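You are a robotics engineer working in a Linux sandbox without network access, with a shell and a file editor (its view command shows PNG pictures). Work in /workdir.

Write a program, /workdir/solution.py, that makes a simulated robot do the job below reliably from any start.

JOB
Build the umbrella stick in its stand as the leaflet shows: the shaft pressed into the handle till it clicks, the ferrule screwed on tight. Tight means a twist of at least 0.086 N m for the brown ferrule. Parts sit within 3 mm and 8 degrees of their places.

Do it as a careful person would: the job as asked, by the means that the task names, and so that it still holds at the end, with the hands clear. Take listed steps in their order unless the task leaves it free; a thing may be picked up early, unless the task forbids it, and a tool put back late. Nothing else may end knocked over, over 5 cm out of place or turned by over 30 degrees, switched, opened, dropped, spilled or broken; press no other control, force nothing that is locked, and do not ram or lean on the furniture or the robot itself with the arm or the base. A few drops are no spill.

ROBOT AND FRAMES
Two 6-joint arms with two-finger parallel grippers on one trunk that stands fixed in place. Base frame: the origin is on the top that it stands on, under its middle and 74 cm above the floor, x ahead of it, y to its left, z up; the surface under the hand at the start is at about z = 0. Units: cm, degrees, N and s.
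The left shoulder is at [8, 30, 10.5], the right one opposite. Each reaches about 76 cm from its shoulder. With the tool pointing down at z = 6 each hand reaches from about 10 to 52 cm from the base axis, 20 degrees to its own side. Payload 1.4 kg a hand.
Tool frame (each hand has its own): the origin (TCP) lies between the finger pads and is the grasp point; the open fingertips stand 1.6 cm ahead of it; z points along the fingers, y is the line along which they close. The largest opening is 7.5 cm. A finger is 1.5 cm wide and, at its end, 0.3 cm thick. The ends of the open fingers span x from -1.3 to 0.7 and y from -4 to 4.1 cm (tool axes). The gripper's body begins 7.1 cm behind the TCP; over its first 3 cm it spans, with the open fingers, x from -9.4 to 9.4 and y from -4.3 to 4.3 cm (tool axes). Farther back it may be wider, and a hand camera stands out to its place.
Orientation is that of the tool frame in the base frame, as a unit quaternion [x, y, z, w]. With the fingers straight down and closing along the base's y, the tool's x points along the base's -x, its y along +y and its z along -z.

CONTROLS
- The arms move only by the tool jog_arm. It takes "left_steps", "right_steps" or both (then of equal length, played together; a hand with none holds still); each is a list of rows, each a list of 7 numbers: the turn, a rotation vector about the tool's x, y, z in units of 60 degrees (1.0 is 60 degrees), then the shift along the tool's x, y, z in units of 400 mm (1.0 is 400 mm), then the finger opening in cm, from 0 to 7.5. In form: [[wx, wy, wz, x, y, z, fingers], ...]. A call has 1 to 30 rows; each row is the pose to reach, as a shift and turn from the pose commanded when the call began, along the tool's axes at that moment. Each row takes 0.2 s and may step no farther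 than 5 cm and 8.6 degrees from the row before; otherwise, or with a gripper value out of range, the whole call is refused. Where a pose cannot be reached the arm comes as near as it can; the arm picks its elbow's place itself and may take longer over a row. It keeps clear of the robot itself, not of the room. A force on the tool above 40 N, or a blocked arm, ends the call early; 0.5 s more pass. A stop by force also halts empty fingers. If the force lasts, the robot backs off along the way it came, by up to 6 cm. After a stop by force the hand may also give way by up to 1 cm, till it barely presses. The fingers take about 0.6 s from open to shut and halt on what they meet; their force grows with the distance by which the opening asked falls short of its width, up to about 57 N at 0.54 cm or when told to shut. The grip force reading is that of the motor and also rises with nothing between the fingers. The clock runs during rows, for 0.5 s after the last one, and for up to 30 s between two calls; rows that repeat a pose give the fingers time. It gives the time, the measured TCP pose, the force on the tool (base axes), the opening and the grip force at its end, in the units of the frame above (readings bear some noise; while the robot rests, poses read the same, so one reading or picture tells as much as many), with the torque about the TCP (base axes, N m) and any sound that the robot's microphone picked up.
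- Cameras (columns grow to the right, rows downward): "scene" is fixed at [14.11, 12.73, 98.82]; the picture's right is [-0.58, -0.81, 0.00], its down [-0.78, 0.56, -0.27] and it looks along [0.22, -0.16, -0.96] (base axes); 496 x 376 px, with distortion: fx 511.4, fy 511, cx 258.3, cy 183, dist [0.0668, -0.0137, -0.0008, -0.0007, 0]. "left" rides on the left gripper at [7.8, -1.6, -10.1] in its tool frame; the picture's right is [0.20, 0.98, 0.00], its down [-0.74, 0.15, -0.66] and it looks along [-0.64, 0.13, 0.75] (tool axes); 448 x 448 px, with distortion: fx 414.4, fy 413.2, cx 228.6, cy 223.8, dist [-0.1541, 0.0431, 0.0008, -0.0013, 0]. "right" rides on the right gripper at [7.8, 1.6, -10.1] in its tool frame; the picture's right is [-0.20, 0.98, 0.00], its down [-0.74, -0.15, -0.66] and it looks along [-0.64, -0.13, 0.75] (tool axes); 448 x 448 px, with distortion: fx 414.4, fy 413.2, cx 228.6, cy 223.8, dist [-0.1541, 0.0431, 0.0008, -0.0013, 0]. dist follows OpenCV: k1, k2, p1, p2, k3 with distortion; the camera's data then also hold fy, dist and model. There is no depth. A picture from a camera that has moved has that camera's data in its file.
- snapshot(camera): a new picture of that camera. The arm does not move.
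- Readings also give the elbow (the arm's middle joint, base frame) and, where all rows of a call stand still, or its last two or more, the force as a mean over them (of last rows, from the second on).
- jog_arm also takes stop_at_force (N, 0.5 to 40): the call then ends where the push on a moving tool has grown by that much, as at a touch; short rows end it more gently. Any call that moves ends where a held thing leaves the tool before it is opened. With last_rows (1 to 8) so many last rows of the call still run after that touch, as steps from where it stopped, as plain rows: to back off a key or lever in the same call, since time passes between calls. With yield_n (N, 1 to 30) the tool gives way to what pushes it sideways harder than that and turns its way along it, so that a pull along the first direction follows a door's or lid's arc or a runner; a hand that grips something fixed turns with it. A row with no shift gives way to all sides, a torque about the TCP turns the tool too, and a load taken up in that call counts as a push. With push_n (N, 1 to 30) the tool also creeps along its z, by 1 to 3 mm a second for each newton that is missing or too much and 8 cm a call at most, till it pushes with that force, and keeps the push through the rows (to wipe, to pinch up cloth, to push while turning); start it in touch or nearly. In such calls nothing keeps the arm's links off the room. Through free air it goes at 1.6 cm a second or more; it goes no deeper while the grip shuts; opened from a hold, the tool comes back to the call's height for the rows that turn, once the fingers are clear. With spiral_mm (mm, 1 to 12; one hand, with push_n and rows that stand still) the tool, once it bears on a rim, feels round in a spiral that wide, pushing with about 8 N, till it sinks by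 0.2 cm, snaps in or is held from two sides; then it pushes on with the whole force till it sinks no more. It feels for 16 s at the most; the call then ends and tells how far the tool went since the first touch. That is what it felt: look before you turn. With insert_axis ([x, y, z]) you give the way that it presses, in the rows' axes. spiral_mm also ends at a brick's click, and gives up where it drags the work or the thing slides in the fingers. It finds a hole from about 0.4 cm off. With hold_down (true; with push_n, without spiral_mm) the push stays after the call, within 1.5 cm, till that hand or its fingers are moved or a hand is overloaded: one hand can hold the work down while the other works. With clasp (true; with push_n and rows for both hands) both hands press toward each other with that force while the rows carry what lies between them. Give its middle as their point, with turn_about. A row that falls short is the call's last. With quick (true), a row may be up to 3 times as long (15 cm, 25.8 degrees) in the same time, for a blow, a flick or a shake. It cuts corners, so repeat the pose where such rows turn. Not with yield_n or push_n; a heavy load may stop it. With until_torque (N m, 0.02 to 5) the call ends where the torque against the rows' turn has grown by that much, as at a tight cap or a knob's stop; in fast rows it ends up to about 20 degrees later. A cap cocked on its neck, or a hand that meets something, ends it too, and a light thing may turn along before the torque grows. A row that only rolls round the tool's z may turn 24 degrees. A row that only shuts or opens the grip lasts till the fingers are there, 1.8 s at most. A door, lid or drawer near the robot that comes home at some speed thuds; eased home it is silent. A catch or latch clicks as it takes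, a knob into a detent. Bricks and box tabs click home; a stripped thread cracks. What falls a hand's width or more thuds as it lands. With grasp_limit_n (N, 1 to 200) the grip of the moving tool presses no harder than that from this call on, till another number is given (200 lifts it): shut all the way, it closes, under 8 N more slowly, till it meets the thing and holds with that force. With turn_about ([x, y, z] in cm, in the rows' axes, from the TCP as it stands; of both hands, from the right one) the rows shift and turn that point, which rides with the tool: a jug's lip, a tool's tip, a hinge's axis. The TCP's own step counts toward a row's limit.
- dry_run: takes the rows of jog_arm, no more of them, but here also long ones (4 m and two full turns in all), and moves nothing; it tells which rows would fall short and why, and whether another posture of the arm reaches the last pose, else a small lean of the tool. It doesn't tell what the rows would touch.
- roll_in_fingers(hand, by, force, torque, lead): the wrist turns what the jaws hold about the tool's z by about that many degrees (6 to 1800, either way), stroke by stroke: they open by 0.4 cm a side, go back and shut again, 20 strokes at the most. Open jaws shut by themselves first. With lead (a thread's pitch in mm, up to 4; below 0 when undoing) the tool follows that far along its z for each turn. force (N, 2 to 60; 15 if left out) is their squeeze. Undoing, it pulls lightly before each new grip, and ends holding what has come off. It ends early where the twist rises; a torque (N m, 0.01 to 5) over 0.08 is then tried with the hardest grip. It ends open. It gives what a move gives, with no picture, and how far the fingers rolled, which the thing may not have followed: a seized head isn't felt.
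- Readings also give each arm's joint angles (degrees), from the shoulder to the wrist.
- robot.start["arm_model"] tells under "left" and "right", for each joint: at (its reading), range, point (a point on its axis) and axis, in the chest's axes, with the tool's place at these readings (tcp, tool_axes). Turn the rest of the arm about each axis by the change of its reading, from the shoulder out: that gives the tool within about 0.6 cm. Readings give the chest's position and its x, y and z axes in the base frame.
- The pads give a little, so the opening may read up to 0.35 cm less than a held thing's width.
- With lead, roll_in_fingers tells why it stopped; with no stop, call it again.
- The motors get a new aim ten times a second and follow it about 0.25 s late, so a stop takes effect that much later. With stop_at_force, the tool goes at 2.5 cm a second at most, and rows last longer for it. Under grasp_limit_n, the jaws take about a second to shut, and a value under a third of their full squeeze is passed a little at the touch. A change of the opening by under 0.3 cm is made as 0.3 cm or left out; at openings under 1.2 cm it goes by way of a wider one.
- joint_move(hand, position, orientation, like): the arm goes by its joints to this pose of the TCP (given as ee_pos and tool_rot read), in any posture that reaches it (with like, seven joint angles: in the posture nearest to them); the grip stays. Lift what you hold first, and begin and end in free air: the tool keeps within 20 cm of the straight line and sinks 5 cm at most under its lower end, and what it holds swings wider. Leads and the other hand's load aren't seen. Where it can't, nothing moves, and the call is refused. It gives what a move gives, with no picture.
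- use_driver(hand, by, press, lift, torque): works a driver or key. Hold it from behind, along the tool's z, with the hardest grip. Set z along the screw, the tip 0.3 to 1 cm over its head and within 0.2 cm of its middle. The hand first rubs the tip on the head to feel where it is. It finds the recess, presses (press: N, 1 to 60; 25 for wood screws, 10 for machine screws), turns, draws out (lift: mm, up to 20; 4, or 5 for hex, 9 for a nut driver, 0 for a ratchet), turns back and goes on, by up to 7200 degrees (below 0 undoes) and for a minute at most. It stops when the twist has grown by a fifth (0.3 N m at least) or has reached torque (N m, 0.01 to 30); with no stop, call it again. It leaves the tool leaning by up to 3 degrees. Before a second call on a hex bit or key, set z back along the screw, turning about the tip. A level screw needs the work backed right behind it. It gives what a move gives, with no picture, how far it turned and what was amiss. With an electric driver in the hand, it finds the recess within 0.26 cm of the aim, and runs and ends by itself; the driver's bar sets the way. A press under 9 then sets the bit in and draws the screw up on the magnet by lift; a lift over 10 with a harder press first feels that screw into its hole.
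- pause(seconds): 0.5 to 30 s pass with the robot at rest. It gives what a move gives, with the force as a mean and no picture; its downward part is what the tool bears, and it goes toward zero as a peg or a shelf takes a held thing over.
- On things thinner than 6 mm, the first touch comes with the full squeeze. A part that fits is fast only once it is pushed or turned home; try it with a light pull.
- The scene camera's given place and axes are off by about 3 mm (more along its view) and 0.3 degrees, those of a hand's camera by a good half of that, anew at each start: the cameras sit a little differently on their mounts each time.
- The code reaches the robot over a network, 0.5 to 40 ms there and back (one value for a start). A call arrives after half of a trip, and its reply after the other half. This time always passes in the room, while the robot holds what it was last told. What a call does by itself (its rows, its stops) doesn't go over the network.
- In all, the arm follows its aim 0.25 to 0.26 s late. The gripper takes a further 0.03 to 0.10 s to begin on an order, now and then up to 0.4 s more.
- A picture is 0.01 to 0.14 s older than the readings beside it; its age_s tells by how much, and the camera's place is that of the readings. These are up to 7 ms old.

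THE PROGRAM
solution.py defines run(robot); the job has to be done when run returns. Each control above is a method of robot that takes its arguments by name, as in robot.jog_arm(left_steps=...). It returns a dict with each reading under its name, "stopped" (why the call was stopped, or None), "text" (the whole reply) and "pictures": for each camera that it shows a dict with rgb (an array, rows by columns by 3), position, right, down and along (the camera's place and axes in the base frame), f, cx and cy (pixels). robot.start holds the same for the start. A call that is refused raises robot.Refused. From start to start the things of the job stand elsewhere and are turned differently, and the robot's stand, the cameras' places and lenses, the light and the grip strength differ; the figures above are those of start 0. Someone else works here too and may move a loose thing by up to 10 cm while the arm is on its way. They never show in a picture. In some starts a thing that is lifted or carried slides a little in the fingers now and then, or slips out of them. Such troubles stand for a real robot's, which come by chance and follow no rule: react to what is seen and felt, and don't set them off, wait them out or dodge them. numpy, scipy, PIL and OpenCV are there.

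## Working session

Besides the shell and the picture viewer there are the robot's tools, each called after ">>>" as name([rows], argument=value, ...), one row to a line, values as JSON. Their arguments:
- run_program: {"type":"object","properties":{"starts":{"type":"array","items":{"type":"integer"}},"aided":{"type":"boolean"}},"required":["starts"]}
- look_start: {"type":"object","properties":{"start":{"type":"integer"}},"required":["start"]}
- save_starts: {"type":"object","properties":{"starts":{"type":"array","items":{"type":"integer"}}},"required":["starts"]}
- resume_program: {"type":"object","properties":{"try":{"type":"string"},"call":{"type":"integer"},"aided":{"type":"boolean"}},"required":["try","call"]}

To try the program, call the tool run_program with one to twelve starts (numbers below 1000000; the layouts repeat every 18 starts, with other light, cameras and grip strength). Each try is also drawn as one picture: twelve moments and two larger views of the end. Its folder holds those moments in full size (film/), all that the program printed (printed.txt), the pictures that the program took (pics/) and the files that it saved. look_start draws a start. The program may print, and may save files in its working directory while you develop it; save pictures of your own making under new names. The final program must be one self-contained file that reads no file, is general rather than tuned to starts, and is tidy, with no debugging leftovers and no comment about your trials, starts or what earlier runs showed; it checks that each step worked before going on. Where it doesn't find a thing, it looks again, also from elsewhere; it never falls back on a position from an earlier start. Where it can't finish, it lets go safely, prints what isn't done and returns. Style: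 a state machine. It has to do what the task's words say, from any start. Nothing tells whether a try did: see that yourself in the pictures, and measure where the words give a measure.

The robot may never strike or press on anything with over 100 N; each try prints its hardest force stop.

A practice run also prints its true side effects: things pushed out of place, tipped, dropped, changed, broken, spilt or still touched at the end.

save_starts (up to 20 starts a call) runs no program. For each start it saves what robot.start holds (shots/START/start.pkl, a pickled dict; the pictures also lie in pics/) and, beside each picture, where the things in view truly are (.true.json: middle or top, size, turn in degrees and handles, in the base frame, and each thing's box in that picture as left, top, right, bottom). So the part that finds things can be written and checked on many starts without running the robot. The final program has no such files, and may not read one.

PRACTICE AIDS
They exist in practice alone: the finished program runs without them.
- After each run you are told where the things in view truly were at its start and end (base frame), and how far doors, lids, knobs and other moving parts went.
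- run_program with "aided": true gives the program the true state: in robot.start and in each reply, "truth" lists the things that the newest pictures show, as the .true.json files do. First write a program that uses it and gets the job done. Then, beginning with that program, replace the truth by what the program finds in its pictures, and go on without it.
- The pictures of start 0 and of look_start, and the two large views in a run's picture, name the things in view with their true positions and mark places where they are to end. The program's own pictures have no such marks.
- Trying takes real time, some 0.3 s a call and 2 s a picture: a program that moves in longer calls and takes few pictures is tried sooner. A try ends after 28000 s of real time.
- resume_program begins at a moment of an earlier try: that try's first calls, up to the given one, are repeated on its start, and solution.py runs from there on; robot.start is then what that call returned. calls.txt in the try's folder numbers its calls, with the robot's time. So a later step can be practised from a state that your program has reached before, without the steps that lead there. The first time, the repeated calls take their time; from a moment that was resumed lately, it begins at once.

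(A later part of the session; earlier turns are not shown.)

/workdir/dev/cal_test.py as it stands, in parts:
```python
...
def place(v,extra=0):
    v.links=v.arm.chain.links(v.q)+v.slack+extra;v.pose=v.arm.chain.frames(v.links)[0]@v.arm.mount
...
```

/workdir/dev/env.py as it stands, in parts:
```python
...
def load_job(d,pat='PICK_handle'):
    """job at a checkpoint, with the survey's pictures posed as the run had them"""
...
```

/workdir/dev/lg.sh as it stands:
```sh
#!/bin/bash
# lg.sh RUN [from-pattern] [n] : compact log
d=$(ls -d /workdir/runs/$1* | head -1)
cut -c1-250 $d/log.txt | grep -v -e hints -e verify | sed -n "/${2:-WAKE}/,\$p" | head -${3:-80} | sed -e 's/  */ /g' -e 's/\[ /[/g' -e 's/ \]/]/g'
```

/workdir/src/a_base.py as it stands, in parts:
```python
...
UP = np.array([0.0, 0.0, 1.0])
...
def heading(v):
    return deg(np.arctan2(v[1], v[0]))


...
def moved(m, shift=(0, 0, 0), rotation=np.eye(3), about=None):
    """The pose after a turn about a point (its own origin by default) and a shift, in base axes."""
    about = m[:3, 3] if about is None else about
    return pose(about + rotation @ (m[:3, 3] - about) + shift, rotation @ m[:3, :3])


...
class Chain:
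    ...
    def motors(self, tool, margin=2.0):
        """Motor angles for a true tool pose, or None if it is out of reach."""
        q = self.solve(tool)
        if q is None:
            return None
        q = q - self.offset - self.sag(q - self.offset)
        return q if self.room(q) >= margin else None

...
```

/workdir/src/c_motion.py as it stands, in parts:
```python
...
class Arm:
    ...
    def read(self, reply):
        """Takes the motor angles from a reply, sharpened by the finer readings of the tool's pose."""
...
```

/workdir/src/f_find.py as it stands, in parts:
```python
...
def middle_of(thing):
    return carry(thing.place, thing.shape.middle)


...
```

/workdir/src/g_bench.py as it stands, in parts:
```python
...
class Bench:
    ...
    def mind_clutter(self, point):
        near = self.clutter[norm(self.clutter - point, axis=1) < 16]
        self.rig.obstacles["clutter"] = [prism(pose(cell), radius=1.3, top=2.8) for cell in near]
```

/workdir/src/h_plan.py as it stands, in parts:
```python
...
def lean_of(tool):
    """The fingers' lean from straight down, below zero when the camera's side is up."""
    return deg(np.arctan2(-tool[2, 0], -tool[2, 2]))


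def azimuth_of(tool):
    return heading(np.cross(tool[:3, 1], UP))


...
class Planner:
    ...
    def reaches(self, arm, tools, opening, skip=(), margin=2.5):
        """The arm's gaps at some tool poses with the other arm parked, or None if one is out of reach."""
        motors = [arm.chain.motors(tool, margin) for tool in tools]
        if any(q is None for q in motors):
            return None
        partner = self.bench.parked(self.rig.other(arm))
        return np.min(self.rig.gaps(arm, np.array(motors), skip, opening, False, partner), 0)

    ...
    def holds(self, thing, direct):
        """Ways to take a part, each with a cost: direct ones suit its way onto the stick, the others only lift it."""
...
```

```bash
cd /workdir && for r in 029_start335 028_start317 022_start101 ; do grep -h -m3 "grasp \|resting" runs/$r/log.txt | cut -c1-160; done; sed -n 140,160p dev/env.py; cat src/c_motion.py | sed -n 1,260p
```

```text
[70 163s] grasp right True 4.0 lean 38 world 38 az 57 open 4.0 [16.11 24.75  0.13]
[103 225s] grasp right True 7.5 lean 57 world 57 az 60 open 2.5 [37.71 20.8   0.9 ]
[204 455s] resting place [10.8  -8.97  0.38] [0.82 0.57 0.  ] -22.04152444787655
[68 143s] grasp right True 4.0 lean 38 world 38 az 55 open 4.0 [16.25 24.69 -0.38]
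[102 209s] grasp right True 7.5 lean 57 world 57 az 60 open 2.5 [37.8 20.7  0.9]
[165 308s] grasp right True 7.5 lean 38 world 38 az 70 open 5.5 [18.84  6.59  0.03]
[73 162s] grasp right True lean 38 world 38 az 55 open 4.0 [16.16 24.8  -0.24]
    s,V,X=load_run(d);f=sorted(glob.glob(glob.glob(f'/workdir/runs/{d}*')[0]+f'/ck_*{pat}*'))[0];job=_U(open(f,'rb')).load()[0];rig,b=job.rig,job.bench;A={a.hand:a for a in rig.arms}
    W=[v for v in V if v.call<=rig.calls]
    for v in W:
        v.arm=A.get(v.hand);v.tint=rig.tints[v.hand or 'scene']
    repose(rig.arms,W);b.views=[v for v in W if v.hand];b.scenes=[v for v in W if not v.hand];q=[a.q for a in rig.arms]
    for v in b.scenes:
        v.pose=rig.scene_error@v.given
        for a in rig.arms: a.q=v.arms[a.hand]['q']
        v.balls=[b.covering(a,a.q) for a in rig.arms]
    for a,x in zip(rig.arms,q): a.q=x
    for t in b.things.values(): t.shape=SHAPES[t.name]
    return job,s,V,X


# ------------------------------------------------------------------------------ arms in motion

OPEN = 7.5
TRAVEL_FLOOR = 6.0
FRICTION = np.array([0.35, 1.0, 0.85, 1.0, 0.65, 0.7])        # degrees that a moving joint trails its aim
STIFFNESS = np.array([1.4, 1.4, 1.4, 0.16, 0.16, 0.16])       # N m per degree between aim and joint
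BREAKAWAY = np.array([0.55, 1.45, 1.2, 1.3, 0.9, 1.05])       # smallest pulse that moves a resting joint

FINGER_BALLS = np.array([(x, radius, z, radius) for z, radius, xs in (
    (1.38, 0.22, (-0.35, 0.1, 0.5)), (0.7, 0.27, (-0.9, -0.25, 0.45)), (0.0, 0.33, (-1.5, -0.6, 0.4)),
    (-1.0, 0.5, (-2.3, -1.0, 0.25)), (-2.2, 0.7, (-3.2, -1.6, 0.0)), (-3.6, 0.95, (-4.4, -2.3, -0.2)),
    (-5.8, 1.3, (-8.3, -6.3, -4.3, -2.3, -0.5))) for x in xs])
BODY_BALLS = np.array(
    [(x, y, -8.0, 1.25) for x in (-8.6, -6.5, -4.4, -2.3, -0.3) for y in (-3.2, -1.1, 1.1, 3.2)]
    + [(-4.4, 0, z, 3.2) for z in (-11, -14, -17, -20)] + [(-8.3, 0, -9.8, 1.7), (-8.4, 0, -16.6, 3.4)])
CAMERA_BALLS = np.array([(x, 0.2 * x, -12 + 0.08 * x, 0.8) for x in (0, 1.7, 3.4, 5.1, 6.8)]
                        + [(8.7, 1.8, -11.1, 1.6)])
TRUNK = [(0, 5.6, 5.5), (0, 3.4, 15), (-3, 3.4, 100)]           # x, radius, top
SPACING = 2.0                                                   # kept between the arms


class Arm:
    """What is known of one arm: its readings, its aim, its friction and what it holds."""

    def __init__(self, hand, start):
        self.hand, self.nominal = hand, Chain(hand, start)
        self.slack = np.zeros(6)
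        self.lag = np.array([-FRICTION, FRICTION])
        self.pulse = np.array([BREAKAWAY, BREAKAWAY])
        self.grip = OPEN
        self.load, self.refused = None, []
        self.q = None
        self.read(start)
        self.aim = self.q.copy()
        self.nominal_mount = inverse(self.nominal.frames(self.q)[0]) @ View(start["pictures"][hand]).pose
        self.chain, self.mount = copy.copy(self.nominal), self.nominal_mount

    def read(self, reply):
        """Takes the motor angles from a reply, sharpened by the finer readings of the tool's pose."""
        q = np.delete(np.array(reply[self.hand + "_joint angles"], float), 2)
        tool = self.nominal.frames(q)[0]
        rotation = Rotation.from_quat(reply[self.hand + "_tool_rot"]).as_matrix()
        miss = np.r_[reply[self.hand + "_ee_pos"] - tool[:3, 3], turn_of(rotation @ tool[:3, :3].T), np.zeros(6)]
        weight = 1 / np.repeat([0.008, 0.06, 0.035, 0.035], 3)
        system = np.vstack([self.nominal.twists(q, tool[:3, 3]), np.eye(6)])
        q += np.linalg.lstsq(system * weight[:, None], miss * weight, rcond=None)[0]
        if self.q is not None:
            self.slack = np.clip(self.slack - (q - self.q), -PLAY, PLAY)
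        self.q = q
        self.opening = reply[self.hand + "_grip_width"]
        self.force, self.torque = (np.array(reply[self.hand + key], float) for key in ("_force", "_torque"))

    @property
    def links(self):
        return self.chain.links(self.q) + self.slack

    @property
    def tool(self):
        return self.chain.frames(self.links)[0]

    @property
    def rest(self):
        """The aim, relative to the joints, at which friction holds them best."""
        return self.lag.mean(0)

    def rows(self, aims, grips):
        start = inverse(self.chain.frames(self.aim)[0])
        steps = [start @ tool for tool in self.chain.frames(np.array(aims))[0]]
        return [[*map(float, turn_of(s[:3, :3]) / 60), *map(float, s[:3, 3] / 40), float(grip)]
                for s, grip in zip(steps, grips)]

    def shoulder(self, motors):
        return self.chain.frames(motors)[1][..., :2, :].mean(-2)

    def balls(self, motors, opening=None, load=True):
        """Centres (n, m, 3) and radii (m) of balls that cover the arm; the finger balls come first."""
        motors = np.atleast_2d(motors)
        tools, p, _ = self.chain.frames(motors + self.chain.links(motors[0]) - motors[0])
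        finger = FINGER_BALLS + [0, (opening or max(self.opening, self.grip)) / 2, 0, 0]
        local = [finger, finger * [1, -1, 1, 1], BODY_BALLS, CAMERA_BALLS * [1, self.chain.side, 1, 1]]
        if load and self.load is not None:
            covering = self.load.shape.balls
            local.append(np.c_[carry(self.load.place, covering[:, :3]), covering[:, 3]])
        local = np.vstack(local)
        centres = local[:, :3] @ tools[:, :3, :3].transpose(0, 2, 1) + tools[:, None, :3, 3]
        links = [p[:, j] + share * (p[:, j + 1] - p[:, j]) for j in (1, 2) for share in (0.25, 0.5, 0.75, 1.0)]
        return np.concatenate([centres, np.stack(links, 1)], 1), np.r_[local[:, 3], 4.5, 4.5, 4.5, 6, 4.5, 4.5, 4.5, 4.5]


def prism(place, half=(0.0, 0.0), radius=0.0, top=0.0):
    """An upright obstacle: a rectangle with rounded corners that reaches up to a height."""
    return [place[0, 3], place[1, 3], *unit(place[:2, 0] + 1e-9), *half, radius, top]


def prism_distance(points, prisms):
    """Distances (..., k) of points from upright obstacles; below zero inside."""
    x, y, c, s, half_x, half_y, radius, top = np.asarray(prisms, float).T
    dx, dy = points[..., :1] - x, points[..., 1:2] - y
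    u, v = abs(c * dx + s * dy) - half_x, abs(c * dy - s * dx) - half_y
    side = np.hypot(np.maximum(u, 0), np.maximum(v, 0)) + np.minimum(np.maximum(u, v), 0) - radius
    over = points[..., 2:] - top
    return np.hypot(np.maximum(side, 0), np.maximum(over, 0)) + np.minimum(np.maximum(side, over), 0)


class Rig:
    """Both arms, moved through a room whose obstacles are known."""

    def __init__(self, robot):
        self.robot = robot
        self.left, self.right = self.arms = [Arm(hand, robot.start) for hand in ("left", "right")]
        self.heard, self.random = "", np.random.default_rng(0)
        self.reset()

    def reset(self):
        """Forgets the calibration and the room."""
        for arm in self.arms:
            arm.chain, arm.mount = copy.copy(arm.nominal), arm.nominal_mount
        bases = [prism(pose(arm.chain.base), (0, 7.1), 4.8, 7.8) for arm in self.arms]
        self.obstacles = {"robot": bases + [prism(pose([x, 0, 0]), radius=radius, top=top) for x, radius, top in TRUNK]}
        self.wall, self.scene_error, self.tints = None, np.eye(4), {}

    def other(self, arm):
        return self.right if arm is self.left else self.left

    # -- talking to the robot

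    def take(self, reply):
        for arm in self.arms:
            arm.read(reply)
        self.heard += " ".join(line for line in reply["text"].splitlines() if "sound" in line or "heard" in line)
        self.note(reply)  #DBG
        return reply

    def send(self, arm, aims, grips=None, **options):
        """Plays a list of motor aims, one row each."""
        grips = [arm.grip] * len(aims) if grips is None else grips
        aims, rows = np.clip(aims, arm.chain.low + 0.3, arm.chain.high - 0.3), []
        for before, aim, grip in zip([arm.aim, *aims], aims, grips):
            a, b = arm.chain.frames([before, aim])[0]
            pieces = int(max(norm(b[:3, 3] - a[:3, 3]) / 4.7, norm(turn_of(b[:3, :3] @ a[:3, :3].T)) / 8.2)) + 1
            rows += [(between, grip) for between in np.linspace(before, aim, pieces + 1)[1:]]
        aims, grips = zip(*rows)
        for first in range(0, len(aims), 30):
            part = slice(first, first + 30)
            try:
                reply = self.robot.jog_arm(**{arm.hand + "_steps": arm.rows(aims[part], grips[part])}, **options)
            except self.robot.Refused as refusal:
                raise Trouble(f"a move was refused: {refusal}")
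            self.take(reply)
            arm.aim, arm.grip = np.array(aims[part][-1]), grips[part][-1]
            AIMS[self.calls] = arm.hand, arm.aim.copy(), options  #DBG
            if reply["stopped"] or "out of reach" in reply["text"]:
                arm.refused += [aims[part][int(row) - 1] for row in re.findall(r"\(row (\d+):", reply["text"])]
                self.regain(arm)
                raise Trouble(f"a move ended early: {reply['stopped'] or 'out of reach'}")

    def regain(self, arm):
        """After a move that ended early, makes the aim known again by setting it to where the arm is."""
        arm.aim = arm.q.copy()
        tool = arm.nominal.frames(arm.aim)[0]
        try:
            self.take(self.robot.joint_move(hand=arm.hand, position=tool[:3, 3].tolist(),
                                            orientation=Rotation.from_matrix(tool[:3, :3]).as_quat().tolist()))
        except self.robot.Refused:
            pass

    def snapshot(self, arm=None):
        camera = arm.hand if arm else "scene"
        reply = self.robot.snapshot(camera=camera)
        self.truth = reply.get("truth")  #DBG
        picture = reply["pictures"][camera]
        view = View(picture)
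        view.arm, view.tint = arm, self.tints.get(camera, view.tint)
        view.tools = {a.hand: a.tool for a in self.arms}
        view.openings = {a.hand: a.opening for a in self.arms}
        if arm:
            view.motors, view.slack = arm.q.copy(), arm.slack.copy()
            view.pose = arm.tool @ arm.mount
        else:
            view.pose = self.scene_error @ view.pose
        self.keep(view, picture)  #DBG
        return view

    # -- moving against friction

    def follow(self, arm, path, speed=2.0, learn=True, **options):
        """Runs along a path of motor angles at `speed` cm a row, with the aim ahead by each joint's friction."""
        path = np.vstack([arm.q, path])
        dense = np.vstack([np.linspace(a, b, int(abs(b - a).max()) + 2) for a, b in zip(path, path[1:])])
        changes = np.diff(arm.chain.frames(dense)[0], axis=0)
        steps = np.max([norm(changes[:, :3, 3], axis=1), 0.55 * deg(norm(changes[:, :3, :3], axis=(1, 2))) / np.sqrt(2),
                        0.5 * norm(np.diff(dense, axis=0), axis=1)], 0)
        length = np.r_[0, np.cumsum(steps)]
        count = int(length[-1] / speed) + 3
        pace = np.minimum(np.minimum(np.arange(count), np.arange(count)[::-1] * 0.7) + 0.6, 2.0)
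        while length[-1] * pace.max() / pace.sum() > speed * 1.1:
            pace = np.insert(pace, pace.argmax(), pace.max())
        marks = np.r_[0, np.cumsum(pace)] / pace.sum() * length[-1]
        points = np.array([np.interp(marks, length, joint) for joint in dense.T]).T
        drift, aims, furthest = np.zeros(6), [], points[0]
        for point in points[1:]:
            drift = np.where(abs(point - furthest) > 0.12, np.sign(point - furthest), drift)
            furthest = np.where((point - furthest) * drift > 0, point, furthest)
            aims.append(point + np.select([drift < 0, drift > 0], arm.lag, arm.rest))
        self.send(arm, aims + aims[-1:], **options)
        if learn:
            for j in np.flatnonzero(abs(points[-1] - points[max(-6, -len(points))]) > 1.0):
                way = int(drift[j] > 0)
                trailing = np.clip((arm.aim[j] - arm.q[j]) * drift[j], -0.3, 2.0) * drift[j]
                arm.lag[way, j] += 0.25 * (trailing - arm.lag[way, j])

    def straight(self, arm, goal, start=None):
        """Motor angles along the straight line to a tool pose, or None if some lie out of reach."""
        start = arm.chain.tool(arm.q) if start is None else start
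        count = int(max(norm(goal[:3, 3] - start[:3, 3]), norm(turn_of(goal[:3, :3] @ start[:3, :3].T)) / 5)) + 1
        path = [arm.chain.motors(blend(start, goal, (k + 1) / count), 0.3) for k in range(count)]
        return None if any(q is None for q in path) else np.array(path)

    def slide(self, arm, goal, speed=0.8, **options):
        path = self.straight(arm, goal)
        if path is None:
            raise Trouble("a straight move is out of reach")
        self.follow(arm, path, speed, **options)

    def draw(self, arm, shift, speed):
        """Moves the tool straight by a shift, or by as much of it as is in reach."""
        for share in (1.0, 0.8, 0.6, 0.4):
            path = self.straight(arm, moved(arm.tool, share * shift))
            if path is not None:
                return self.follow(arm, path, speed)

    def nudge(self, arm, change):
        """Moves resting joints by fractions of a degree: a short pulse of the aim breaks them loose."""
        way, joints = (change > 0).astype(int), np.arange(6)
        size, before, slack = np.minimum(abs(change), 0.6), arm.q, arm.slack
        kick = np.sign(change) * (arm.pulse[way, joints] + 1.3 * size)
        landing = before + arm.rest + change
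        self.send(arm, [np.where(size > 0, landing + kick - np.sign(change) * size, landing), landing])
        gone = (arm.q - before) * np.sign(change)
        arm.slack = np.where(abs(arm.q - before) > 0.15, -0.3 * PLAY * np.sign(arm.q - before), slack)
        NUDGES.append((arm.hand, before, change, kick, arm.rest, arm.q - before))  #DBG
        adjust = np.select([gone < 0.35 * abs(change), gone > 1.5 * abs(change) + 0.05], [0.14, -0.2], 0.0)
        arm.pulse[way, joints] = np.clip(arm.pulse[way, joints] + adjust * (size > 0), 0.4 * BREAKAWAY, 1.8 * BREAKAWAY)

    def settle(self, arm, goal, point=(0, 0, 0), within=(0.1, 0.1, 1.5, 2.0), course=UP, tries=12):
        """Nudges the tool until a point of it lies as at the goal pose. Returns the miss in tolerances.

        `within` allows a miss beside a course, in height, in tilt and in heading.
        """
        gauge = np.diag(1 / np.repeat(within, (2, 1, 2, 1)))
        gauge[:2, 2] = -course[:2] / course[2] / within[0]
        ease = np.array([0.12, 0.2, 0.25, 0.5, 0.6, 0.7])
        for attempt in range(tries + 1):
            tool = arm.tool
            miss = gauge @ np.r_[carry(goal, point) - carry(tool, point), turn_of(goal[:3, :3] @ tool[:3, :3].T)]
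            worst = max(norm(miss[:2]), abs(miss[2]), norm(miss[3:5]), abs(miss[5]))
            if worst <= 1 or attempt == tries:
                self.log("settle", attempt, worst.round(1)) if worst > 1 or attempt > 7 else None  #DBG
```

```bash
cd /workdir && sed -n 260,371p src/c_motion.py; cat > /tmp/h335.py <<'E'
exec(open('/workdir/dev/env.py').read())
job,s,V,X=load_job('030_start335','PICK_handle');b,rig,P=job.bench,job.rig,job.planner
t=b.things['handle'];print(t.place[:3,3],heading(t.place[:3,0]))
b.mind_clutter(middle_of(t))
for direct in (True,False):
  for (cost,frame,hold),arm in itertools.product(P.holds(t,direct),rig.arms):
    q=arm.chain.motors(frame@hold,4.0)
    if q is None: continue
    tool=frame@hold;rise=4.5*UP-2*tool[:3,2];tools=[moved(tool,rise*s) for s in(0,.18,.55,1)]+[moved(tool,5*UP)]
    g=P.reaches(arm,tools,4.0,['handle','later'])
    who=[k for k in rig.obstacles if k!='handle' and g is not None and P.reaches(arm,tools,4.0,['handle','later',k]).min()>g.min()+.01]
    print(direct,arm.hand,round(lean_of(tool)),round(azimuth_of(tool)),g,who)
E
OMP_NUM_THREADS=1 python /tmp/h335.py | head -50
```

```text
                self.log("settle", attempt, worst.round(1)) if worst > 1 or attempt > 7 else None  #DBG
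                return worst
            system = gauge @ arm.chain.twists(arm.links, carry(tool, point))
            change = np.zeros(6)
            for count in range(1, 7):
                options = []
                for joints in map(list, itertools.combinations(range(6), count)):
                    a = system[:, joints]
                    step = np.linalg.solve(a.T @ a + np.diag(0.01 / ease[joints] ** 2), a.T @ miss)
                    options.append((norm(miss - a @ step) + 0.1 * norm(step / ease[joints]), joints, step))
                cost, joints, step = min(options, key=lambda option: option[0])
                if norm(miss - system[:, joints] @ step) < 0.7 or count == 6:
                    change[joints] = step
                    break
            if abs(change).max() > 1.2:
                self.follow(arm, [arm.q + change], 0.5)
            else:
                self.nudge(arm, change)

    def set_grip(self, arm, opening, **options):
        self.send(arm, [arm.q + arm.rest] * 3, [opening] * 3, **options)

    def squeeze(self, arm, newtons):
        self.set_grip(arm, 0.0, grasp_limit_n=newtons)
        self.set_grip(arm, 0.0)

    def clicked(self):
        return "snap" in self.heard or "click" in self.heard

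    # -- keeping clear

    def gaps(self, arm, motors, skip=(), opening=None, load=True, partner=None):
        """For each set of motor angles: the arm's smallest gap to anything else, and its height over the table."""
        motors = np.atleast_2d(motors)
        centres, radii = arm.balls(motors, opening, load)
        prisms = [p for name, group in self.obstacles.items() if name not in skip for p in group]
        reach = prism_distance(centres, prisms)
        reach[:, -8:, :2] = np.inf
        gaps = reach.min(-1)
        if self.wall is not None:
            local = carry(inverse(self.wall), centres)
            gaps = np.minimum(gaps, np.maximum(local[..., 2], -local[..., 0]))
        other = self.other(arm)
        partner = other.q if partner is None else partner
        theirs, their_radii = other.balls(partner)
        theirs, their_radii = np.vstack([theirs[0], other.shoulder(partner)]), np.r_[their_radii + SPACING, 6.2]
        squares = (centres ** 2).sum(-1)[..., None] + (theirs ** 2).sum(-1) - 2 * centres @ theirs.T
        between = np.sqrt(np.maximum(squares, 0)) - radii[:, None] - their_radii
        own = np.concatenate([arm.shoulder(motors)[:, None], centres[:, -8:-5]], 1)
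        folded = norm(centres[:, :-8, None] - own[:, None], axis=-1) - radii[:-8, None] - (6.1, 5.5, 5.5, 5.5)
        refused = [abs(motors - q).max(1) / 4 - 2 for q in arm.refused]
        return (np.min([(gaps - radii).min(1), between.min((1, 2)), folded.min((1, 2)), *refused], 0),
                (centres[..., 2] - radii).min(1))

    def clearance(self, arm, motors, floor=0.0, **options):
        gaps, heights = self.gaps(arm, motors, **options)
        return min(gaps.min(), heights.min() - floor)

    def route(self, arm, goal, margin=2.0):
        """A path of motor angles to the goal that keeps clear of everything, or None."""
        ends = np.array(self.gaps(arm, [arm.q, goal]))[..., None]

        def free(a, b):
            line = np.linspace(a, b, int(abs(b - a).max() / 1.5) + 2)
            away = np.array([abs(line - end).max(1) for end in (arm.q, goal)])
            need = np.minimum([[margin], [TRAVEL_FLOOR + margin]], (ends - 0.3 + [[[0.08]], [[0.15]]] * away).min(1))
            return np.all(np.array(self.gaps(arm, line)) >= need)

        if free(arm.q, goal):
            return [goal]
        low, high = arm.chain.low + 3, arm.chain.high - 3
        trees = [[[arm.q]], [[goal]]]
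        for attempt in range(400):
            mine, theirs = trees[attempt % 2], trees[1 - attempt % 2]
            branch = mine[0 if attempt < 40 else self.random.integers(len(mine))]
            share = self.random.uniform(0, 0.6)
            point = branch[-1] + share * (theirs[0][0] - branch[-1])
            point += self.random.normal(size=6) * [10, 14, 14, 14, 4, 4] * self.random.uniform(0.4, 1.4) + [0, -10, 3, -3, 0, 0]
            point = np.clip(point, low, high)
            if not free(branch[-1], point):
                continue
            mine.append(branch + [point])
            for end in sorted(theirs, key=lambda b: abs(b[-1] - point).max())[:3]:
                if free(point, end[-1]):
                    path = mine[-1] + end[::-1] if attempt % 2 == 0 else end + mine[-1][::-1]
                    for _ in range(3):
                        for k in range(1, len(path) - 1):
                            nearer = 0.65 * path[k] + 0.175 * (path[k - 1] + path[k + 1])
                            if free(path[k - 1], nearer) and free(nearer, path[k + 1]):
                                path[k] = nearer
                    return path[1:]
        return None

    def go(self, arm, goal):
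        """Goes through free air to a set of motor angles, by a wider way if the robot refuses one. Returns whether it did."""
        for margin in (2.0, 3.5, 5.0):
            path = None if goal is None else self.route(arm, goal, margin) or self.route(arm, goal, 1.0)
            if path is None:
                break
            try:
                if abs(goal - arm.q).max() > 1:
                    self.follow(arm, path, 3.2)
                return True
            except Trouble as trouble:
                self.log("TRAVEL", trouble, np.array(path))  #DBG
                if "reach" not in str(trouble):
                    raise
        return False

    def travel(self, arm, goal):
        if not self.go(arm, goal):
            raise Trouble("there is no free way for the arm")
[15.64 24.81  0.01] -33.55258896177949
True left 38 -34 [-5.26 -4.41 -6.06 -5.01 -6.11] []
True left 38 -34 [-5.03 -4.49 -6.12 -4.74 -6.06] []
True left 32 -34 [-5.02 -4.72 -6.5  -4.54 -5.48] []
True left 32 -34 [-4.77 -4.98 -6.58 -4.32 -5.38] []
True left 44 -34 None []
True left 44 -34 None []
True right 38 56 [-0.04  0.23  0.12  0.2   0.08] ['robot']
True right 38 56 [-0.07  0.21  0.09  0.25  0.08] ['robot']
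True right 32 56 [0.08 0.29 0.16 0.15 0.05] []
True right 32 56 [0.13 0.27 0.12 0.19 0.04] []
True right 44 56 [-0.29  0.06  0.04  0.29  0.04] ['robot']
True right 44 56 [-0.38  0.18  0.04  0.35  0.05] ['robot']
False left 15 -34 [-4.29 -4.86 -4.38 -2.11 -3.22] []
False left 15 -34 [-4.47 -4.96 -4.24 -1.9  -3.05] []
False left 30 -34 [-4.79 -4.83 -6.34 -4.28 -5.23] []
False left 30 -34 [-4.54 -5.09 -6.34 -4.06 -5.11] []
False left 0 -34 [-3.65 -3.48 -2.19 -0.73 -1.11] []
False left 0 -34 [-3.65 -3.39 -2.01 -0.72 -0.91] []
False left -8 -34 [-2.82 -2.43 -0.98 -0.44 -0.61] []
False left -8 -34 None []
False left -15 -34 None []
False left -15 -34 None []
False left -28 -34 None []
False right -28 -34 None []
False left -28 -34 None []
False right -28 -34 None []
False left 15 56 None []
False left 15 56 None []
False left 30 56 None []
False right 30 56 [0.04 0.25 0.21 0.11 0.05] []
False left 30 56 None []
False right 30 56 [0.08 0.28 0.16 0.15 0.03] []
False left 0 56 None []
False left 0 56 None []
False left -8 56 None []
False left -8 56 None []
False left -15 56 None []
False left -15 56 None []
False left -28 56 None []
False left -28 56 None []
False right 45 56 [-0.33 -0.02  0.03  0.31  0.04] ['robot']
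False right 45 56 [-0.42  0.1   0.03  0.38  0.06] ['robot']
False right 58 56 [-1.02 -0.93  0.16  0.72  0.21] ['robot']
False right 58 56 [-0.89 -0.96  0.21  0.82  0.27] ['robot']
False right 45 146 None []
False right 45 146 None []
False right 58 146 None []
False right 58 146 None []
False left 15 -124 None []
```

```bash
cd /workdir && bash dev/lg.sh 030_start342 "== PICK washer" 70 | grep -v "REPLY None" | cut -c1-230 | head -70
```

```text
[498 804s] == PICK washer
[498 804s] grasp right False 7.5 lean 15 world 15 az 35 open 4.5 [45.43 -6.08 1.92]
[503 817s] glance 94 0.88 [0.04 -0.05 0.01] [0. -0. 0.09] <45.3 -7.0 2.1 t0 y-83>
[506 821s] glance 95 0.87 [-0.01 -0.01 -0.02] [0. -0. 0.22] <45.3 -7.0 2.1 t0 y-83>
[513 830s] gripped 2.72 6.4
[515 834s] lifted 96 2.72 0.82 <45.2 -7.0 6.5 t2 y-83>
[515 834s] == SET_ASIDE washer
[515 834s] resting place [22. 0. 0.] [-0. -0. 1.] 14.78933269144746
[525 890s] == NEXT washer
[525 890s] == PICK washer
[525 890s] grasp left False 7.5 lean 15 world 15 az -58 open 4.5 [22.09 -0.04 -0.04]
[530 905s] glance 97 0.92 [-0.01 -0.06 0.03] [-0. 0. -0.23] <22.0 -0.3 0.2 t0 y-41>
[533 908s] glance 98 0.92 [0.03 0.03 -0.] [-0. -0. 0.12] <22.0 -0.3 0.2 t0 y-41>
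[536 914s] sank 0.45 dq [-0.12 0.1 0. -0.01 -0.05 -0.01] [-1.6 3.3 2.1]
[538 916s] gripped 2.7 7.5
[540 920s] lifted 99 2.7 0.87 <22.0 -0.2 4.8 t1 y-42>
[540 920s] == SET_ASIDE washer
[540 920s] resting place [22. -0. 0.] [-0. 0. 1.] 14.996079619773429
[551 970s] == NEXT washer
[551 970s] == PICK washer
[551 970s] grasp left False 7.5 lean 15 world 15 az -58 open 4.5 [21.78 -0.09 -0.04]
[555 978s] glance 100 0.93 [0.09 -0.06 0.08] [0. 0. 0.24] <21.8 -0.4 0.2 t0 y-31>
[558 982s] glance 101 0.9 [-0.01 0.01 -0.01] [-0. -0. -0.06] <21.8 -0.4 0.2 t0 y-31>
[560 986s] sank 0.45 dq [0.04 0.2 0.02 -0.09 0.01 0.01] [-1.1 3.4 2.9]
[562 988s] gripped 2.7 4.9
[564 992s] lifted 102 2.7 0.88 <21.9 -0.4 5.0 t1 y-31>
[564 992s] == SET_ASIDE washer
[564 992s] resting place [22. 0. 0.] [0. -0. 1.] 14.729222215514906
[573 1040s] == NEXT washer
[573 1040s] == PICK washer
[573 1040s] grasp left False 7.5 lean 15 world 15 az -58 open 4.5 [21.97 0.11 -0.03]
[577 1048s] glance 103 0.94 [-0.1 -0.13 0.03] [-0. -0. -0.17] <21.8 -0.3 0.2 t0 y-20>
[580 1051s] glance 104 0.9 [-0.01 -0.02 0.01] [-0. -0. -0.26] <21.8 -0.3 0.2 t0 y-20>
[582 1055s] sank 0.45 dq [-0.03 0.17 -0.11 0.12 0.01 -0.01] [-1.5 4.7 3.6]
[584 1058s] gripped 2.72 7.0
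[586 1062s] lifted 105 2.72 0.86 <21.9 -0.3 4.9 t0 y-22>
[586 1062s] == SET_ASIDE washer
[586 1062s] resting place [22. 0. 0.] [0. -0. 1.] 15.263175162670855
[595 1110s] == NEXT washer
[595 1110s] == PICK washer
[595 1110s] grasp left False 7.5 lean 15 world 15 az -62 open 4.5 [21.76 0.03 -0.02]
[599 1118s] glance 106 0.93 [-0.06 -0.1 0.03] [-0. -0. 0.09] <21.8 -0.3 0.2 t0 y-10>
[602 1121s] glance 107 0.91 [0.04 0.01 0.01] [-0. -0. 0.32] <21.8 -0.3 0.2 t0 y-10>
[604 1125s] sank 0.45 dq [-0.05 0.02 0.02 -0.02 -0.08 -0.03] [-1.5 4.1 3.2]
[606 1128s] gripped 2.7 7.6
[608 1131s] lifted 108 2.7 0.85 <21.8 -0.3 5.0 t0 y-10>
[608 1131s] == SET_ASIDE washer
[608 1131s] resting place [22. -0. 0.] [-0. 0. 1.] 14.77400526819361
[617 1180s] == NEXT washer
[617 1180s] == PICK washer
[617 1180s] grasp left False 7.5 lean 15 world 15 az -59 open 4.5 [22.03 0.11 -0.08]
[621 1188s] glance 109 0.93 [-0.11 -0.2 0.07] [0. 0. -0.] <21.9 -0.3 0.2 t0 y4>
[624 1191s] glance 110 0.91 [-0.01 -0. -0.01] [-0. -0. 0.45] <21.9 -0.3 0.2 t0 y4>
[626 1196s] sank 0.45 dq [-0.02 0.38 -0.48 0.51 -0.02 -0.1] [-2. 3.9 3.8]
[628 1198s] gripped 2.7 7.1
[630 1202s] lifted 111 2.7 0.86 <21.9 -0.3 5.2 t1 y3>
[630 1202s] == SET_ASIDE washer
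[630 1202s] resting place [22. 0. 0.] [0. -0. 1.] 14.429738510911562
[639 1250s] == NEXT washer
[639 1250s] == PICK washer
[639 1250s] grasp left False 7.5 lean 15 world 15 az -63 open 4.5 [21.88 0. -0.18]
[643 1258s] glance 112 0.93 [0.03 -0.1 0.07] [-0. -0. 0.07] <21.8 -0.3 0.2 t0 y14>
[646 1261s] glance 113 0.92 [0.02 -0.02 0.02] [-0. -0. 0.05] <21.8 -0.3 0.2 t0 y14>
[648 1266s] sank 0.45 dq [0.11 0.15 -0.23 0.22 -0.03 -0.01] [-1.9 3.7 4.1]
[650 1268s] gripped 2.72 6.1
[652 1272s] lifted 114 2.72 0.9 <21.8 -0.3 5.0 t0 y14>
[652 1272s] == SET_ASIDE washer
[652 1272s] resting place [22. -0. 0.] [-0. 0. 1.] 14.552474080059122
[661 1320s] == NEXT washer
[661 1320s] == PICK washer
```

```bash
cd /workdir && bash dev/lg.sh 030_start350 "== PICK washer" 110 | grep -v "REPLY None" | cut -c1-230 | head -64
```

```text
[447 720s] == PICK washer
[447 720s] grasp right True 7.5 lean 38 world 38 az 23 open 4.5 [44.16 -8.43 1.94]
[452 730s] glance 77 0.85 [0.01 0.01 0.02] [-0. -0. -0.02] <44.8 -9.1 2.1 t0 y-90>
[455 733s] glance 78 0.82 [-0.01 0.03 -0.01] [0. -0. -0.14] <44.8 -9.1 2.1 t0 y-90>
[458 738s] gripped 2.71 6.5
[460 742s] lifted 79 2.71 0.35 <44.8 -9.0 6.7 t5 y-90>
[460 742s] == THREAD washer
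[464 750s] measure 80 [0.46 0.45 0.43 0.35 0.35 0.3 0.37 0.24 0.28] held [-0.09 -0.02 -0.04] 0.4 target [-0.04 0.11 -0.03] [0.5 -0.2] rel [0.2 -0.06 23.69] tilt 3.4 <35.2 4.5 23.8 t5 y-62>
[467 754s] measure 81 [0.66 0.61 0.58] held [-0.01 0.01 0.01] -0.1 target [0.02 -0.07 0.04] [0.5 0.] rel [0.07 0.03 21.48] tilt 1.0 <35.1 4.5 21.6 t2 y-62>
[467 754s] settle 0 1.7
[475 761s] measure 82 [0.57 0.52 0.5 0.4 0.36 0.4 0.31 0.28 0.26] held [0.01 0. -0.03] -1.9 target [0.03 -0.01 0.03] [0.6 0.2] rel [-0.15 -0.09 21.59] tilt 2.0 <34.8 4.4 21.8 t2 y-61>
[475 761s] settle 0 1.5
[484 769s] measure 83 [0.56 0.57 0.51 0.38 0.35 0.35 0.36 0.35 0.32] held [-0.08 -0.02 0.12] -0.4 target [-0.15 0.11 -0.02] [0.7 0.2] rel [0.21 -0.06 21.57] tilt 1.0 <35.1 4.3 21.8 t1 y-60>
[484 769s] settle 0 3.2
[489 772s] measure 84 [0.63 0.58 0.55 0.39 0.36 0.35 0.35 0.29 0.28] held [0.04 0.01 -0.06] 0.1 target [0.09 -0.09 0.02] [0.7 0.1] rel [-0.19 -0.03 21.72] tilt 0.6 <34.8 4.4 21.9 t1 y-60>
[489 772s] settle 0 1.4
[493 774s] measure 85 [0.63 0.57 0.53 0.4 0.34 0.32 0.34 0.34 0.29] held [0.02 0.01 -0.03] 0.1 target [0.05 -0.04 -0.02] [0.7 0.1] rel [-0.11 -0.08 21.68] tilt 0.4 <34.9 4.4 21.8 t1 y-60>
[494 777s] sank 1.2 dq [0.13 1.41 0.01 -0.1 0.08 -0.01] [1.2 -0.1 1.5]
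[496 777s] measure 86 [0.68 0.62 0.57] held [0.03 0.01 -0.04] 0.1 target [0.05 0.08 -0.02] [0.5 0.5] rel [0.01 0.03 20.69] tilt 0.8 <35.1 4.6 20.8 t2 y-60>
[496 777s] enter 0 depth 0.64 beside 0.03
[497 780s] lowered 19.92 for 19.42 [0.34 0.42]
[498 782s] lowered 19.90 for 19.42 [0.3 0.37]
[500 782s] measure 87 [0.68 0.62 0.57] held [0.02 0. -0.04] 0.2 target [0.24 0.31 -0.04] [1.1 1.] rel [0.02 0.04 19.95] tilt 2.4 <35.3 4.9 20.1 t1 y-60>
[502 787s] lowered 19.90 for 19.42 [0.19 0.34]
[504 787s] measure 88 [0.64 0.58 0.54 0.37 0.36 0.29 0.3 0.32 0.34] held [-0.02 -0. 0.03] 0.0 target [0.25 0.35 -0.01] [1.3 1.2] rel [-0.04 0.01 19.9] tilt 2.3 <35.3 4.9 20.1 t1 y-60>
[507 792s] lowered 19.93 for 19.42 [0.35 0.38]
[509 792s] measure 89 [0.68 0.62 0.57] held [0.01 0. -0.02] -0.0 target [0.31 0.4 0.] [1.2 1.3] rel [0.02 -0.03 19.93] tilt 2.9 <35.4 4.9 20.1 t1 y-60>
[514 801s] lowered 19.92 for 19.42 [0.37 0.43]
[516 801s] measure 90 [0.63 0.57 0.53 0.32 0.34 0.27 0.35 0.35 0.34] held [0. 0.01 -0.01] 0.5 target [0.39 0.45 0.01] [1.3 1.6] rel [-0.04 -0.01 19.9] tilt 2.9 <35.4 5.0 20.1 t1 y-60>
[519 808s] == CHECK washer
[521 808s] on stand 18.62 [0.29 0.22] 91 <35.0 4.5 19.7 t14 y-61> <35.0 4.5 3.6 t0 y-90>
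[524 816s] on stand 18.62 [0.31] 92 <35.0 4.5 19.7 t14 y-61> <35.0 4.5 3.6 t0 y-90>
[526 819s] on stand 18.62 [0.25] 93 <35.0 4.5 19.7 t14 y-61> <35.0 4.5 3.6 t0 y-90>
[528 824s] on stand 18.62 [0.28] 94 <35.0 4.5 19.7 t14 y-61> <35.0 4.5 3.6 t0 y-90>
[528 824s] on stand 19.22 [0.46 0.3 0.41 0.33 0.47] 95 <35.0 4.5 19.7 t14 y-61> <35.0 4.5 3.6 t0 y-90>
[528 824s] on stand 19.72 [0.45 0.28 0.4 0.38 0.49] 96 <35.0 4.5 19.7 t14 y-61> <35.0 4.5 3.6 t0 y-90>
[528 824s] on stand 20.22 [0.17 0.18 0.3 0.32 0.28] 97 <35.0 4.5 19.7 t14 y-61> <35.0 4.5 3.6 t0 y-90>
[528 824s] on stand 20.72 [0.07 0.07 0.16 0.16 0.17] 98 <35.0 4.5 19.7 t14 y-61> <35.0 4.5 3.6 t0 y-90>
[528 824s] on stand 21.22 [0.08 0.03 0.1 0.13 0.1] 99 <35.0 4.5 19.7 t14 y-61> <35.0 4.5 3.6 t0 y-90>
[528 824s] == PICK washer
[528 824s] grasp left True 7.5 lean 38 world 38 az -48 open 4.5 [34.15 5.04 19.72]
[532 832s] glance 100 0.38 [-0.13 0.06 -0.22] [0. -0. 0.74] <35.0 4.5 19.7 t14 y-61>
[535 836s] glance 101 0.38 [-0.04 -0.04 0.] [0. -0. 1.26] <35.0 4.5 19.7 t14 y-61>
[543 846s] gripped 2.69 4.4
[545 851s] lifted 102 2.69 0.38 <35.1 4.6 24.6 t14 y-61>
[545 851s] == THREAD washer
[549 857s] measure 103 [0.29 0.37 0.34 0.33 0.33 0.37 0.3 0.37 0.27] held [-0.58 -0.01 0.77] -14.8 target [0.11 -0.08 -0.1] [0.3 0.2] rel [0.76 -0.43 23.01] tilt 14.5 <35.4 4.6 23.4 t14 y-56>
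[553 866s] measure 104 [0.45 0.41 0.38 0.34 0.32 0.3 0.34 0.26 0.27] held [0.01 0.01 -0.03] -0.3 target [-0. -0. -0.] [0.5 -0.] rel [-0.13 0. 22.12] tilt 1.3 <34.6 5.0 22.6 t18 y-57>
[553 866s] settle 0 2.8
[559 870s] measure 105 [0.45 0.41 0.37 0.31 0.31 0.27 0.35 0.27 0.3] held [-0.03 0.05 -0.01] -0.9 target [-0.09 -0.07 0.05] [0.5 -0.1] rel [0.05 0.1 21.63] tilt 1.2 <34.7 5.0 22.2 t18 y-57>
[559 870s] settle 0 1.9
[563 872s] measure 106 [0.44 0.4 0.37 0.33 0.3 0.28 0.33 0.22 0.31] held [-0.01 0.04 -0.01] -0.3 target [0.08 0. -0.05] [0.5 -0.1] rel [-0.16 0.15 21.84] tilt 1.3 <34.5 5.0 22.3 t18 y-57>
[564 874s] REPLY stopped in row 5 (left hand): the held thing left the tool; the commanded pose is now the measured one ['heard: thud', 'stopped in row 5 (left hand): the held thing left the tool; the commanded pose is now the mea
[565 875s] TROUBLE a move ended early: stopped in row 5 (left hand): the held thing left the tool; the commanded pose is now the measured one 
[565 875s] == RECOVER washer
[565 875s] TROUBLE it slipped out of the fingers 
[565 875s] == RECOVER washer
[568 884s] == CHECK washer
[570 884s] on stand 18.62 [0.11 0.] 107 <31.1 8.3 1.0 t0 y-156> <35.0 4.5 3.6 t0 y-90>
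[573 888s] on stand 18.62 [0.13] 108 <31.1 8.3 1.0 t0 y-156> <35.0 4.5 3.6 t0 y-90>
[576 893s] on stand 18.62 [0.13] 109 <31.1 8.3 1.0 t0 y-156> <35.0 4.5 3.6 t0 y-90>
[579 900s] on stand 18.62 [0.12] 110 <31.1 8.3 1.0 t0 y-156> <35.0 4.5 3.6 t0 y-90>
[579 900s] on stand 19.22 [0.13 0. 0.11 0.12 0.09] 111 <31.1 8.3 1.0 t0 y-156> <35.0 4.5 3.6 t0 y-90>
[579 900s] on stand 19.72 [0.15 0. 0.11 0.06 0.08] 112 <31.1 8.3 1.0 t0 y-156> <35.0 4.5 3.6 t0 y-90>
```

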